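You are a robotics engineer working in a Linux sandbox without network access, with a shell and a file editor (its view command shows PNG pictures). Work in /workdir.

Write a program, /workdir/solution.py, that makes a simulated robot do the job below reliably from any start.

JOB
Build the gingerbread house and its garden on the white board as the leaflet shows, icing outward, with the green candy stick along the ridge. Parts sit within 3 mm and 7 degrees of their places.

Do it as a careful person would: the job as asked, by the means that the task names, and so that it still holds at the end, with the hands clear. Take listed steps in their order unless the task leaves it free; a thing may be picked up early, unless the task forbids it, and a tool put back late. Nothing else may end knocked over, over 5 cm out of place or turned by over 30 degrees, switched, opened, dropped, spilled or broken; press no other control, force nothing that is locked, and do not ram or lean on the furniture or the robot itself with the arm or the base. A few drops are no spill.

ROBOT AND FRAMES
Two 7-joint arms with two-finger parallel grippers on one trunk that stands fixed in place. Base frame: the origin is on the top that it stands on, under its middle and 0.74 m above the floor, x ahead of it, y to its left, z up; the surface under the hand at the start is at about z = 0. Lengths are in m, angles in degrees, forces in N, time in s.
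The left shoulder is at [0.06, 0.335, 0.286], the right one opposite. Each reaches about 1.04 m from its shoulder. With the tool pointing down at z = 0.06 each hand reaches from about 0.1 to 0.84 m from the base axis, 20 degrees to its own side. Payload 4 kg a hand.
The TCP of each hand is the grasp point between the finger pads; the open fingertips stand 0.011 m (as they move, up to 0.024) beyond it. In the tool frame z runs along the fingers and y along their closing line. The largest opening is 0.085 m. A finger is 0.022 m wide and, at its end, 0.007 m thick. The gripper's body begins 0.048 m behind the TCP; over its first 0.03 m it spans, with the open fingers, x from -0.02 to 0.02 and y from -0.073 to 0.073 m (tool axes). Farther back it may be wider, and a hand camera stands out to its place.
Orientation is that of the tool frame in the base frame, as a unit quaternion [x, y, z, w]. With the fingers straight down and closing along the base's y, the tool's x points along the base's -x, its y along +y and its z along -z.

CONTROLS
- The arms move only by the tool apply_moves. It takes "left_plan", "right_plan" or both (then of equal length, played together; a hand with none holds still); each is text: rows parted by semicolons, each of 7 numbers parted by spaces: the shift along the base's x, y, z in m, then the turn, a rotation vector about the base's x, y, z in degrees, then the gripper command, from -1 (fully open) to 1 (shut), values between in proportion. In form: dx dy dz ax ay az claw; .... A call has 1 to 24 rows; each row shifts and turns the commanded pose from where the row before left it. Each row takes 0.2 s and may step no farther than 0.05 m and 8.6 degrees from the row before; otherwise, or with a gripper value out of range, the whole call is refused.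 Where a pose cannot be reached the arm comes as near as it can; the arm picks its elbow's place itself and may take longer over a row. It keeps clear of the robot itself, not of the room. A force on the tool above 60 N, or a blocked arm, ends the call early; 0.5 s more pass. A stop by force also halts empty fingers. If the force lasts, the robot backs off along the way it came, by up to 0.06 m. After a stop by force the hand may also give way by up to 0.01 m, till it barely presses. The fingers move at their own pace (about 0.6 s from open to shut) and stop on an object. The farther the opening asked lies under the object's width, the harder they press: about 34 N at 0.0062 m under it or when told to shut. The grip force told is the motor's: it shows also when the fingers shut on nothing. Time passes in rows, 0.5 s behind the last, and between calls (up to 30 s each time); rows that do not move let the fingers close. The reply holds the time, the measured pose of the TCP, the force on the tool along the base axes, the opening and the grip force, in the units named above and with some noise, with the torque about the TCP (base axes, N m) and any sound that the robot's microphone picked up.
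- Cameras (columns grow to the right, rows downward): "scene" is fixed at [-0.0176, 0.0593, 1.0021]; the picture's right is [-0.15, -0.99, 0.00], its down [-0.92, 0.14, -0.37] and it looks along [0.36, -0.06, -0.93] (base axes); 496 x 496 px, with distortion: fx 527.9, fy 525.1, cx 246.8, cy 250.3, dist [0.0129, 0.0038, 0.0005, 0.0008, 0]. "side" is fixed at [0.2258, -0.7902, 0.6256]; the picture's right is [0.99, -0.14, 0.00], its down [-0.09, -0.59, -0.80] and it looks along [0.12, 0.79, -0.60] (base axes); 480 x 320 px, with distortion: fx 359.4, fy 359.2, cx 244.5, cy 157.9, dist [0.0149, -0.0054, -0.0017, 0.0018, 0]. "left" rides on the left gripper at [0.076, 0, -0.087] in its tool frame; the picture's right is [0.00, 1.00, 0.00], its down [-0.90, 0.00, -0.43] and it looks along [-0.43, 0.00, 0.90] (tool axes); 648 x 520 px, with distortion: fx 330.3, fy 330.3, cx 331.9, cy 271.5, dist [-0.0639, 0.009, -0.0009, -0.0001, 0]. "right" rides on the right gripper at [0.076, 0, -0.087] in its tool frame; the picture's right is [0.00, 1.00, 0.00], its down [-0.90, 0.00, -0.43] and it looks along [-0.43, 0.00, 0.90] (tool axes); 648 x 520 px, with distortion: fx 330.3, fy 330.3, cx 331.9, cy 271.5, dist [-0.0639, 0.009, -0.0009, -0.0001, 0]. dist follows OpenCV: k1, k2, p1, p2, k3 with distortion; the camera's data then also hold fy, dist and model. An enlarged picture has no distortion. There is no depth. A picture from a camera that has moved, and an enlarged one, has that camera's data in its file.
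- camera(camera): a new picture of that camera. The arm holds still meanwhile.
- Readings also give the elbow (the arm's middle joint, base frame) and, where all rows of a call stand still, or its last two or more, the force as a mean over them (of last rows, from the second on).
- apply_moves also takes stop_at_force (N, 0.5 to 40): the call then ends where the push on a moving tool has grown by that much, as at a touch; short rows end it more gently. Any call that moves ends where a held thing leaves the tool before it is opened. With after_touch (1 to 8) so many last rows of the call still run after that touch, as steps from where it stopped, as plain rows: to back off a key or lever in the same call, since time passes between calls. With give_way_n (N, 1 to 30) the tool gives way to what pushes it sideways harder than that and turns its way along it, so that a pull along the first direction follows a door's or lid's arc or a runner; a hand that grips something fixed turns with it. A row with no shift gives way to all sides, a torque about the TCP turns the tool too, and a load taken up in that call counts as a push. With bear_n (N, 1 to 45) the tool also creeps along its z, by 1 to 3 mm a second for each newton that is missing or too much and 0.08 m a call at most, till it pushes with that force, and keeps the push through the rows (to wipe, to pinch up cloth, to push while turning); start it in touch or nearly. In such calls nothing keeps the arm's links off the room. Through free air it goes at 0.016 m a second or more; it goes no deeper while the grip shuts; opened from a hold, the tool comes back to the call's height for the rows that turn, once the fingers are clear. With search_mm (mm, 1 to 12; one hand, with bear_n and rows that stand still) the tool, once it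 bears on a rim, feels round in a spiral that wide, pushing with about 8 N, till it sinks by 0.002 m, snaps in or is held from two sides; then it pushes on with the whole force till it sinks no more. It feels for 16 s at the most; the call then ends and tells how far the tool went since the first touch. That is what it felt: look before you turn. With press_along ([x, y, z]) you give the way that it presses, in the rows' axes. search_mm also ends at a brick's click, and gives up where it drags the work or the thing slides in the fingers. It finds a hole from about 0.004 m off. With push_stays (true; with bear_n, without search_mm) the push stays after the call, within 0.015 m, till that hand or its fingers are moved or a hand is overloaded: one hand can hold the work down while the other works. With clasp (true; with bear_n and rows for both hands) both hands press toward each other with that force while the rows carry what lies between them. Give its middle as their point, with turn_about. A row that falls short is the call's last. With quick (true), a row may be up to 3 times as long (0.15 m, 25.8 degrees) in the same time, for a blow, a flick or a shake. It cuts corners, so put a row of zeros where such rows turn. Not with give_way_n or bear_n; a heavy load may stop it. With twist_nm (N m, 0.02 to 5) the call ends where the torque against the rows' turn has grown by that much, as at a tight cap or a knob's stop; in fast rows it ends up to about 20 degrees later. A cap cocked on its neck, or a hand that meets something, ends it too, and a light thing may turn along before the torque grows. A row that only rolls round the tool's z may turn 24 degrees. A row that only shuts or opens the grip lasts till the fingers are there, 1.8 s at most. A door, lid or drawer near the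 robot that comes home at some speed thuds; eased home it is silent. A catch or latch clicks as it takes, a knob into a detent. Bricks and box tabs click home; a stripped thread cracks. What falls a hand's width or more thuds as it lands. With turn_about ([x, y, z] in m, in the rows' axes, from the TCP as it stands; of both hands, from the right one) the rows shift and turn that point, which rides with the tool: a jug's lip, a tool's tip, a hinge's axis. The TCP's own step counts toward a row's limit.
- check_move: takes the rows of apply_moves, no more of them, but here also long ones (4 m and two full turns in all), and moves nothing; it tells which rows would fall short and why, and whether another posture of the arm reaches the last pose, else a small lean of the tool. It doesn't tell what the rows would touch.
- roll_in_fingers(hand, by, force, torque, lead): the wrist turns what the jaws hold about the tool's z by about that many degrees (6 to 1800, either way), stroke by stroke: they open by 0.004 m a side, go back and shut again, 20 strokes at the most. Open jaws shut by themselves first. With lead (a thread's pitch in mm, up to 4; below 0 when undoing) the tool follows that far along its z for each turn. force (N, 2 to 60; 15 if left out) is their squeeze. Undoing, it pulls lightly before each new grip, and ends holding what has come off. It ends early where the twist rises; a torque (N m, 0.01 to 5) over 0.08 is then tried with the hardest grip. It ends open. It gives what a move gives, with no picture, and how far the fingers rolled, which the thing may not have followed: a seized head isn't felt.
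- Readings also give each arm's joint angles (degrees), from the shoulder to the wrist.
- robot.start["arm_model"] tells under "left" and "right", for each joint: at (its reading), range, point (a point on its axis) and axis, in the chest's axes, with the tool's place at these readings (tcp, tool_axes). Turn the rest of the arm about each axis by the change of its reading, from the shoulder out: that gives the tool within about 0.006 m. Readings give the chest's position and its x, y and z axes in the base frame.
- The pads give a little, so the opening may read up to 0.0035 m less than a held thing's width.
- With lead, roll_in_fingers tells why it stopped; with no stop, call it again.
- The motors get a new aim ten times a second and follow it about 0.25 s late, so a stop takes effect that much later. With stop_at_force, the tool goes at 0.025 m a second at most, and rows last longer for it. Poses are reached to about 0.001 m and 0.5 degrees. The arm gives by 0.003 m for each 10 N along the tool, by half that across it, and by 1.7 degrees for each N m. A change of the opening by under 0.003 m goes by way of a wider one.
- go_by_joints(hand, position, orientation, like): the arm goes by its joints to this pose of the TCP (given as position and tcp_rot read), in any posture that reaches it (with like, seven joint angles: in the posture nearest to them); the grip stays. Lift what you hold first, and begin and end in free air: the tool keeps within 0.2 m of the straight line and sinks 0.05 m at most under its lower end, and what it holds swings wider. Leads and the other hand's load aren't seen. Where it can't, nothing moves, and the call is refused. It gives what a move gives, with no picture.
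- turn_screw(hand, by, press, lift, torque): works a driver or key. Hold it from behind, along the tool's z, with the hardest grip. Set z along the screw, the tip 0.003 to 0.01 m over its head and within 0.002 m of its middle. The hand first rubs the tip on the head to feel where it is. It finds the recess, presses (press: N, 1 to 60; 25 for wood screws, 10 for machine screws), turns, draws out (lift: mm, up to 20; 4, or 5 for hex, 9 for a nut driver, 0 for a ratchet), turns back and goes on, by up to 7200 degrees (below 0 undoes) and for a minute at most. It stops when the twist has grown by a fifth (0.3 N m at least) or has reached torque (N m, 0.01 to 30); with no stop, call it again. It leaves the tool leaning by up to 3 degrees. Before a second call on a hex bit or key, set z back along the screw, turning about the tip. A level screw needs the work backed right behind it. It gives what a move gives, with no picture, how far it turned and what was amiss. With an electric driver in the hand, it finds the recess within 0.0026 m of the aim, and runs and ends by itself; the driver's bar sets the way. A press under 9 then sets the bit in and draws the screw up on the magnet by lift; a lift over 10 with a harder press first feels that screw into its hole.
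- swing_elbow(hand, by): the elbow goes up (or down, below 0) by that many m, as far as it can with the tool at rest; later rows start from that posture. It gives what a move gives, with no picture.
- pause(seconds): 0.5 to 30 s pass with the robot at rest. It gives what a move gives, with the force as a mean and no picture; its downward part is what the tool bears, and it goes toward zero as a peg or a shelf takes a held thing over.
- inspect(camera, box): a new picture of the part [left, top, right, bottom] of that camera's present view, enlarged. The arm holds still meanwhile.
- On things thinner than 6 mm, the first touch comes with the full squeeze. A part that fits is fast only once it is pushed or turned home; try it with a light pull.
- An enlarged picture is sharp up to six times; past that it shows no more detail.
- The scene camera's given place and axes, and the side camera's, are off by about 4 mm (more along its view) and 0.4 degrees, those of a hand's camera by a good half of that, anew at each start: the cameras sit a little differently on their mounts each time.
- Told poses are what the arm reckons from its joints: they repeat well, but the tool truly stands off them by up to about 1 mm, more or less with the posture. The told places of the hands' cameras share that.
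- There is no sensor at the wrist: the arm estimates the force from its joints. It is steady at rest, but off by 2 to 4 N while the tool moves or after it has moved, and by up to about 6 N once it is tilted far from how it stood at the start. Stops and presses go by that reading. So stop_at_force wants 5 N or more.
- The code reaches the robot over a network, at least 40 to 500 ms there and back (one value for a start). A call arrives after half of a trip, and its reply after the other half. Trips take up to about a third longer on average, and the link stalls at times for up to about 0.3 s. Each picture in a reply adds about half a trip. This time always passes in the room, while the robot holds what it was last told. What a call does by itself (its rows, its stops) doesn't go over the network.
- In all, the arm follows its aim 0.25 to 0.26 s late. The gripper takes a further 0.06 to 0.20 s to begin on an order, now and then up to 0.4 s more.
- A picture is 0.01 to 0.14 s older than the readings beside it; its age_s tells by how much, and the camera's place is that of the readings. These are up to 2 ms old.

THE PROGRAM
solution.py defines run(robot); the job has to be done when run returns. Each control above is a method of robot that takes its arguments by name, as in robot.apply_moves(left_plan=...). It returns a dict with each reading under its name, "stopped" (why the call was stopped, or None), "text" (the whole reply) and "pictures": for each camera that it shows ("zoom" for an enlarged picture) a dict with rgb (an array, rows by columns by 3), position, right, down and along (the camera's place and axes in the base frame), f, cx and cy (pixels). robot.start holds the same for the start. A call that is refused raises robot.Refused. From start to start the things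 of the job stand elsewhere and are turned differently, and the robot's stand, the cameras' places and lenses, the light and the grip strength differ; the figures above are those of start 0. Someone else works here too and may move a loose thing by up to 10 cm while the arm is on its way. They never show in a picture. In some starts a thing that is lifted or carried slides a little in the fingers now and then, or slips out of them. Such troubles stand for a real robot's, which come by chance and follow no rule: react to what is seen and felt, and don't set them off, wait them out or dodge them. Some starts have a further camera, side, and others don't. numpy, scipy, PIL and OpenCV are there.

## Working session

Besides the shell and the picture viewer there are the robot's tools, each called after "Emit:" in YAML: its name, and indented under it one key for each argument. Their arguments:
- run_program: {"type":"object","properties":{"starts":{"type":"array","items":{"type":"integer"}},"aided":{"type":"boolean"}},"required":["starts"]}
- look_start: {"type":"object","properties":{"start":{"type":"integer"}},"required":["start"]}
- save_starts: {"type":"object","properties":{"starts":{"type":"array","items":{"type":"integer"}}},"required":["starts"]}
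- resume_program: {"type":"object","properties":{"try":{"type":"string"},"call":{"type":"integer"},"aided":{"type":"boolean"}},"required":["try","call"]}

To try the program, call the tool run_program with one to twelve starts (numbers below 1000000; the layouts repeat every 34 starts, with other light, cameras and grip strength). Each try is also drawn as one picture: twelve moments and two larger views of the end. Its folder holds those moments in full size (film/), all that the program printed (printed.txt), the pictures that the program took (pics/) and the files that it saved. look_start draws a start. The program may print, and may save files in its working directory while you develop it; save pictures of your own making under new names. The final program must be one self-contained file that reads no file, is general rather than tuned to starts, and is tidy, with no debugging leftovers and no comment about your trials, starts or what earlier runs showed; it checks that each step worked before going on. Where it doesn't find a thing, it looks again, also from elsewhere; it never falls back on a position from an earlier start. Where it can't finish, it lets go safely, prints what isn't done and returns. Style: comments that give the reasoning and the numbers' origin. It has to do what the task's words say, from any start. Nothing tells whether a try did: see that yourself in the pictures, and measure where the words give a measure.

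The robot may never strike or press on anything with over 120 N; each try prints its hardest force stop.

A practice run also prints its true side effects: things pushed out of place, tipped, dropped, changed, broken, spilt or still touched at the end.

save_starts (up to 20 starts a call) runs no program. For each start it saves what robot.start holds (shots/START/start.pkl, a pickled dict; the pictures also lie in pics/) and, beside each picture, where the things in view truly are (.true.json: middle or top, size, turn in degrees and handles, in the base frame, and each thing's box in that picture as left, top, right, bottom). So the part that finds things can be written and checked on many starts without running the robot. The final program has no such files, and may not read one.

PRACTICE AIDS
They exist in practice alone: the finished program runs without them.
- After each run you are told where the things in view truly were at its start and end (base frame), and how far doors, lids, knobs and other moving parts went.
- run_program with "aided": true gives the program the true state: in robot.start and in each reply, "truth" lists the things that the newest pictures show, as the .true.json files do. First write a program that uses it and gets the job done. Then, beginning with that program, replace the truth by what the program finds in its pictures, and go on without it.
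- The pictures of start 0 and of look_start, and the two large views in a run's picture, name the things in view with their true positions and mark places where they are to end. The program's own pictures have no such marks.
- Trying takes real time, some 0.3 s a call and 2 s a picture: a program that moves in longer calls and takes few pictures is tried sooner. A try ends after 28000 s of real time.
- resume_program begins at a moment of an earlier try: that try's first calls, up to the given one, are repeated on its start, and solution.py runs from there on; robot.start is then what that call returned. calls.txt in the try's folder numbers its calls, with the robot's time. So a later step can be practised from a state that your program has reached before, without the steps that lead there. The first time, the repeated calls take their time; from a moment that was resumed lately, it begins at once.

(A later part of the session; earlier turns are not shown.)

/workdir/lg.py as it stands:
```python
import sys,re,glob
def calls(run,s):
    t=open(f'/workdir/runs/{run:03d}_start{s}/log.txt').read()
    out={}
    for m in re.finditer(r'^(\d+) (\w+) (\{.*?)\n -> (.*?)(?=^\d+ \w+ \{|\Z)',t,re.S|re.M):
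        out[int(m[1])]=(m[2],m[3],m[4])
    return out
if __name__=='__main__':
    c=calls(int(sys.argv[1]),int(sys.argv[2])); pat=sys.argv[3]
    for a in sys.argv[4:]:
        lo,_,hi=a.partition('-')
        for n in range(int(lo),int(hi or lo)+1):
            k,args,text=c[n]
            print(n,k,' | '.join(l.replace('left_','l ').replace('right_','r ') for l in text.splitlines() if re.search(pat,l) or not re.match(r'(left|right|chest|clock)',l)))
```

```bash
cd /workdir; grep -v "line\| at " runs/010_start2/printed.txt | cut -c1-150 | head -24 | tail -16;  grep -v "line\| at " runs/010_start8/printed.txt | cut -c1-150 | tail -22 | head -14; python lg.py 13 2 "clock|position|width|grasp|sound" 43-46 | cut -c1-420; ls runs/013_start2/pics | head -12; grep -c . runs/013_start2/calls.txt; sed -n 40,46p runs/013_start2/calls.txt | cut -c1-200
```

```text
  28    84 f8  grip 6.5 [-0.7  0.7  2.8]
  30    86 f9  held [ 0.37 -0.15 -0.1  -0.04 -1.23 -0.15] [  0.98 153.7 ]
  33    98 f10  hover [ 0.4 -1.1  0.5  0.1  0.4 -0.  -0.1 -0.2  0.2 -0.1  0.2 -0.1] [  0.97 934.13] [  1.   145.77]
  37   104 f10  in stopped in row 7 (left hand): the force  left 0.4 [ 0.2  0.2 -0.4  0.1  0.2 -0.3] [-0.7  0.2 -1.7]
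  40   108 f11  after [ 0.2 -1.3 -0.4  0.2  0.   0.1 -0.9 -0.4 -0.4  0.1 -0.2  0.2] [   0.97 1240.38] [  1.   232.38]
  40   108 f11 plan right wall left 1.66 [ 0.5   0.   -0.87]
  43   119 f12  pre [ 0.2 -0.  -0.1  0.   0.1  0.  -0.1 -0.2 -0.   0.1 -0.   0. ] [  1.   494.33] [  0.96 264.32]
  46   126 f12  grip 6.0 [-1.9  0.9  3.1]
  48   128 f13  held [-0.09 -0.16  0.27 -0.02 -0.83 -0.08] [  0.73 160.82]
  50   134 f14  hover [-0.3  3.   0.3 -0.3 -0.2  0.1 -1.1 -0.1 -0.   0.  -3.2 -0.1] [  1.   846.09] [  0.75 171.8 ]
  54   141 f14  in None left -3.2 [ 0.2  0.7  3.2  0.2 -0.3 -0. ] [-0.4 -0.7  1.4]
  57   145 f15  after [-0.   0.7 -0.4 -0.1 -0.1  0.   0.2  0.6  2.5  0.3  3.8  0. ] [   0.99 1174.5 ] [  0.98 304.01]
  57   145 f15 plan window gable right 1.14 [-0.26  0.   -0.97]
  64   169 f16  pre [ 1.2 -0.5  0.4 -0.   0.1 -0.4  0.3 -0.1  0.  -0.1  0.   0.1] [  1.   565.14] [  0.73 264.7 ]
  67   176 f16  grip 6.5 [-0.5 -1.1  1.2]
  69   178 f17  held [-0.26  0.08 -0.93  0.02 -0.21  0.01] [  0.99 183.63]
 261   546 f51  pre [ 1.8 -1.4 -0.6  0.  -0.   0.1 -0.  -0.   0.   0.3 -0.2 -0.3] [  0.51 315.25] [  0.   220.24]
 264   554 f51  grip 0.0 [ 0.1 -0.6  1.5]
 266   556 f51 left cane: the fingers closed to 44.5 mm
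 266   556 f51 plan left cane left 3.82 [ 0.   -0.5  -0.87]
 268   558 f52  pre [ 0.6 -0.1 -0.3  0.   0.  -0.  -0.   0.  -0.  -0.  -0.   0. ] [  0.5  312.98] [  0.   218.68]
 271   564 f52  grip 0.0 [-0.6 -0.4  1.9]
 273   567 f52 left cane: the fingers closed to 43.7 mm
 273   567 f52 plan right cane right 1.14 [ 0.  0. -1.]
 280   590 f53  pre [-1.4 -2.4 -0.8  0.  -0.  -0.1  0.   0.   0.   0.   0.   0. ] [  0.34 187.25] [  0.   126.74]
 283   596 f53  grip 0.0 [ 2.  -0.4 -0.3]
 285   599 f53 right cane: the fingers closed to 18.7 mm
 285   599 f53 plan right cane right 0.69 [ 0.  0. -1.]
 287   600 f54  pre [-0.3 -0.3 -0.1 -0.  -0.  -0.   0.   0.   0.   0.   0.   0. ] [  0.16 138.78] [  0.   122.42]
 290   607 f54  grip 0.0 [ 1.9 -1.5 -1.8]
43 apply_moves clock: 100.9 | l position: [0.2858, -0.0245, 0.1056] | l gripper_width: 0.002 | l grasp_force: 0.0 | r position: [0.0122, -0.6059, 0.4499] | r gripper_width: 0.0853 | r grasp_force: 0.1 | chest position: [0.0001, -0.0, 0.2859] | stopped in row 24 (left hand): the held thing left the tool; the commanded pose is now the measured one
44 camera taken
45 check_move every row is in reach
46 apply_moves clock: 107.6 | l position: [0.3198, 0.5522, 0.3103] | l gripper_width: 0.002 | l grasp_force: 0.1 | r position: [0.0123, -0.6059, 0.4498] | r gripper_width: 0.0853 | r grasp_force: 0.1 | chest position: [0.0001, -0.0, 0.2859]
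000_left.json
000_left.png
000_right.json
000_right.png
000_scene.json
000_scene.png
000_side.json
000_side.png
012_scene.json
012_scene.png
013_zoom.json
013_zoom.png
324
40 88.8 s camera
41 89.5 s check_move
42 95.2 s apply_moves
43 100.9 s apply_moves
44 101.2 s camera
45 101.7 s check_move
46 107.6 s apply_moves
```

```bash
cd /workdir; python mont.py v/a.png 2 0.8 runs/013_start2/fits/010.jpg runs/013_start2/fits/011.jpg; cat mont.py | head -20
```

```text
import sys,cv2,numpy as np
def mont(files,cols,out,scale=1):
    ims=[cv2.imread(f) if isinstance(f,str) else f for f in files]
    ims=[cv2.resize(i,None,fx=scale,fy=scale,interpolation=cv2.INTER_AREA if scale<1 else cv2.INTER_CUBIC) for i in ims]
    h=max(i.shape[0] for i in ims);w=max(i.shape[1] for i in ims)
    rows=(len(ims)+cols-1)//cols
    M=np.zeros((rows*h,cols*w,3),np.uint8)
    for k,i in enumerate(ims):
        M[k//cols*h:k//cols*h+i.shape[0],k%cols*w:k%cols*w+i.shape[1]]=i
    cv2.imwrite(out,M)
if __name__=='__main__':
    mont(sys.argv[4:],int(sys.argv[2]),sys.argv[1],float(sys.argv[3]))
```

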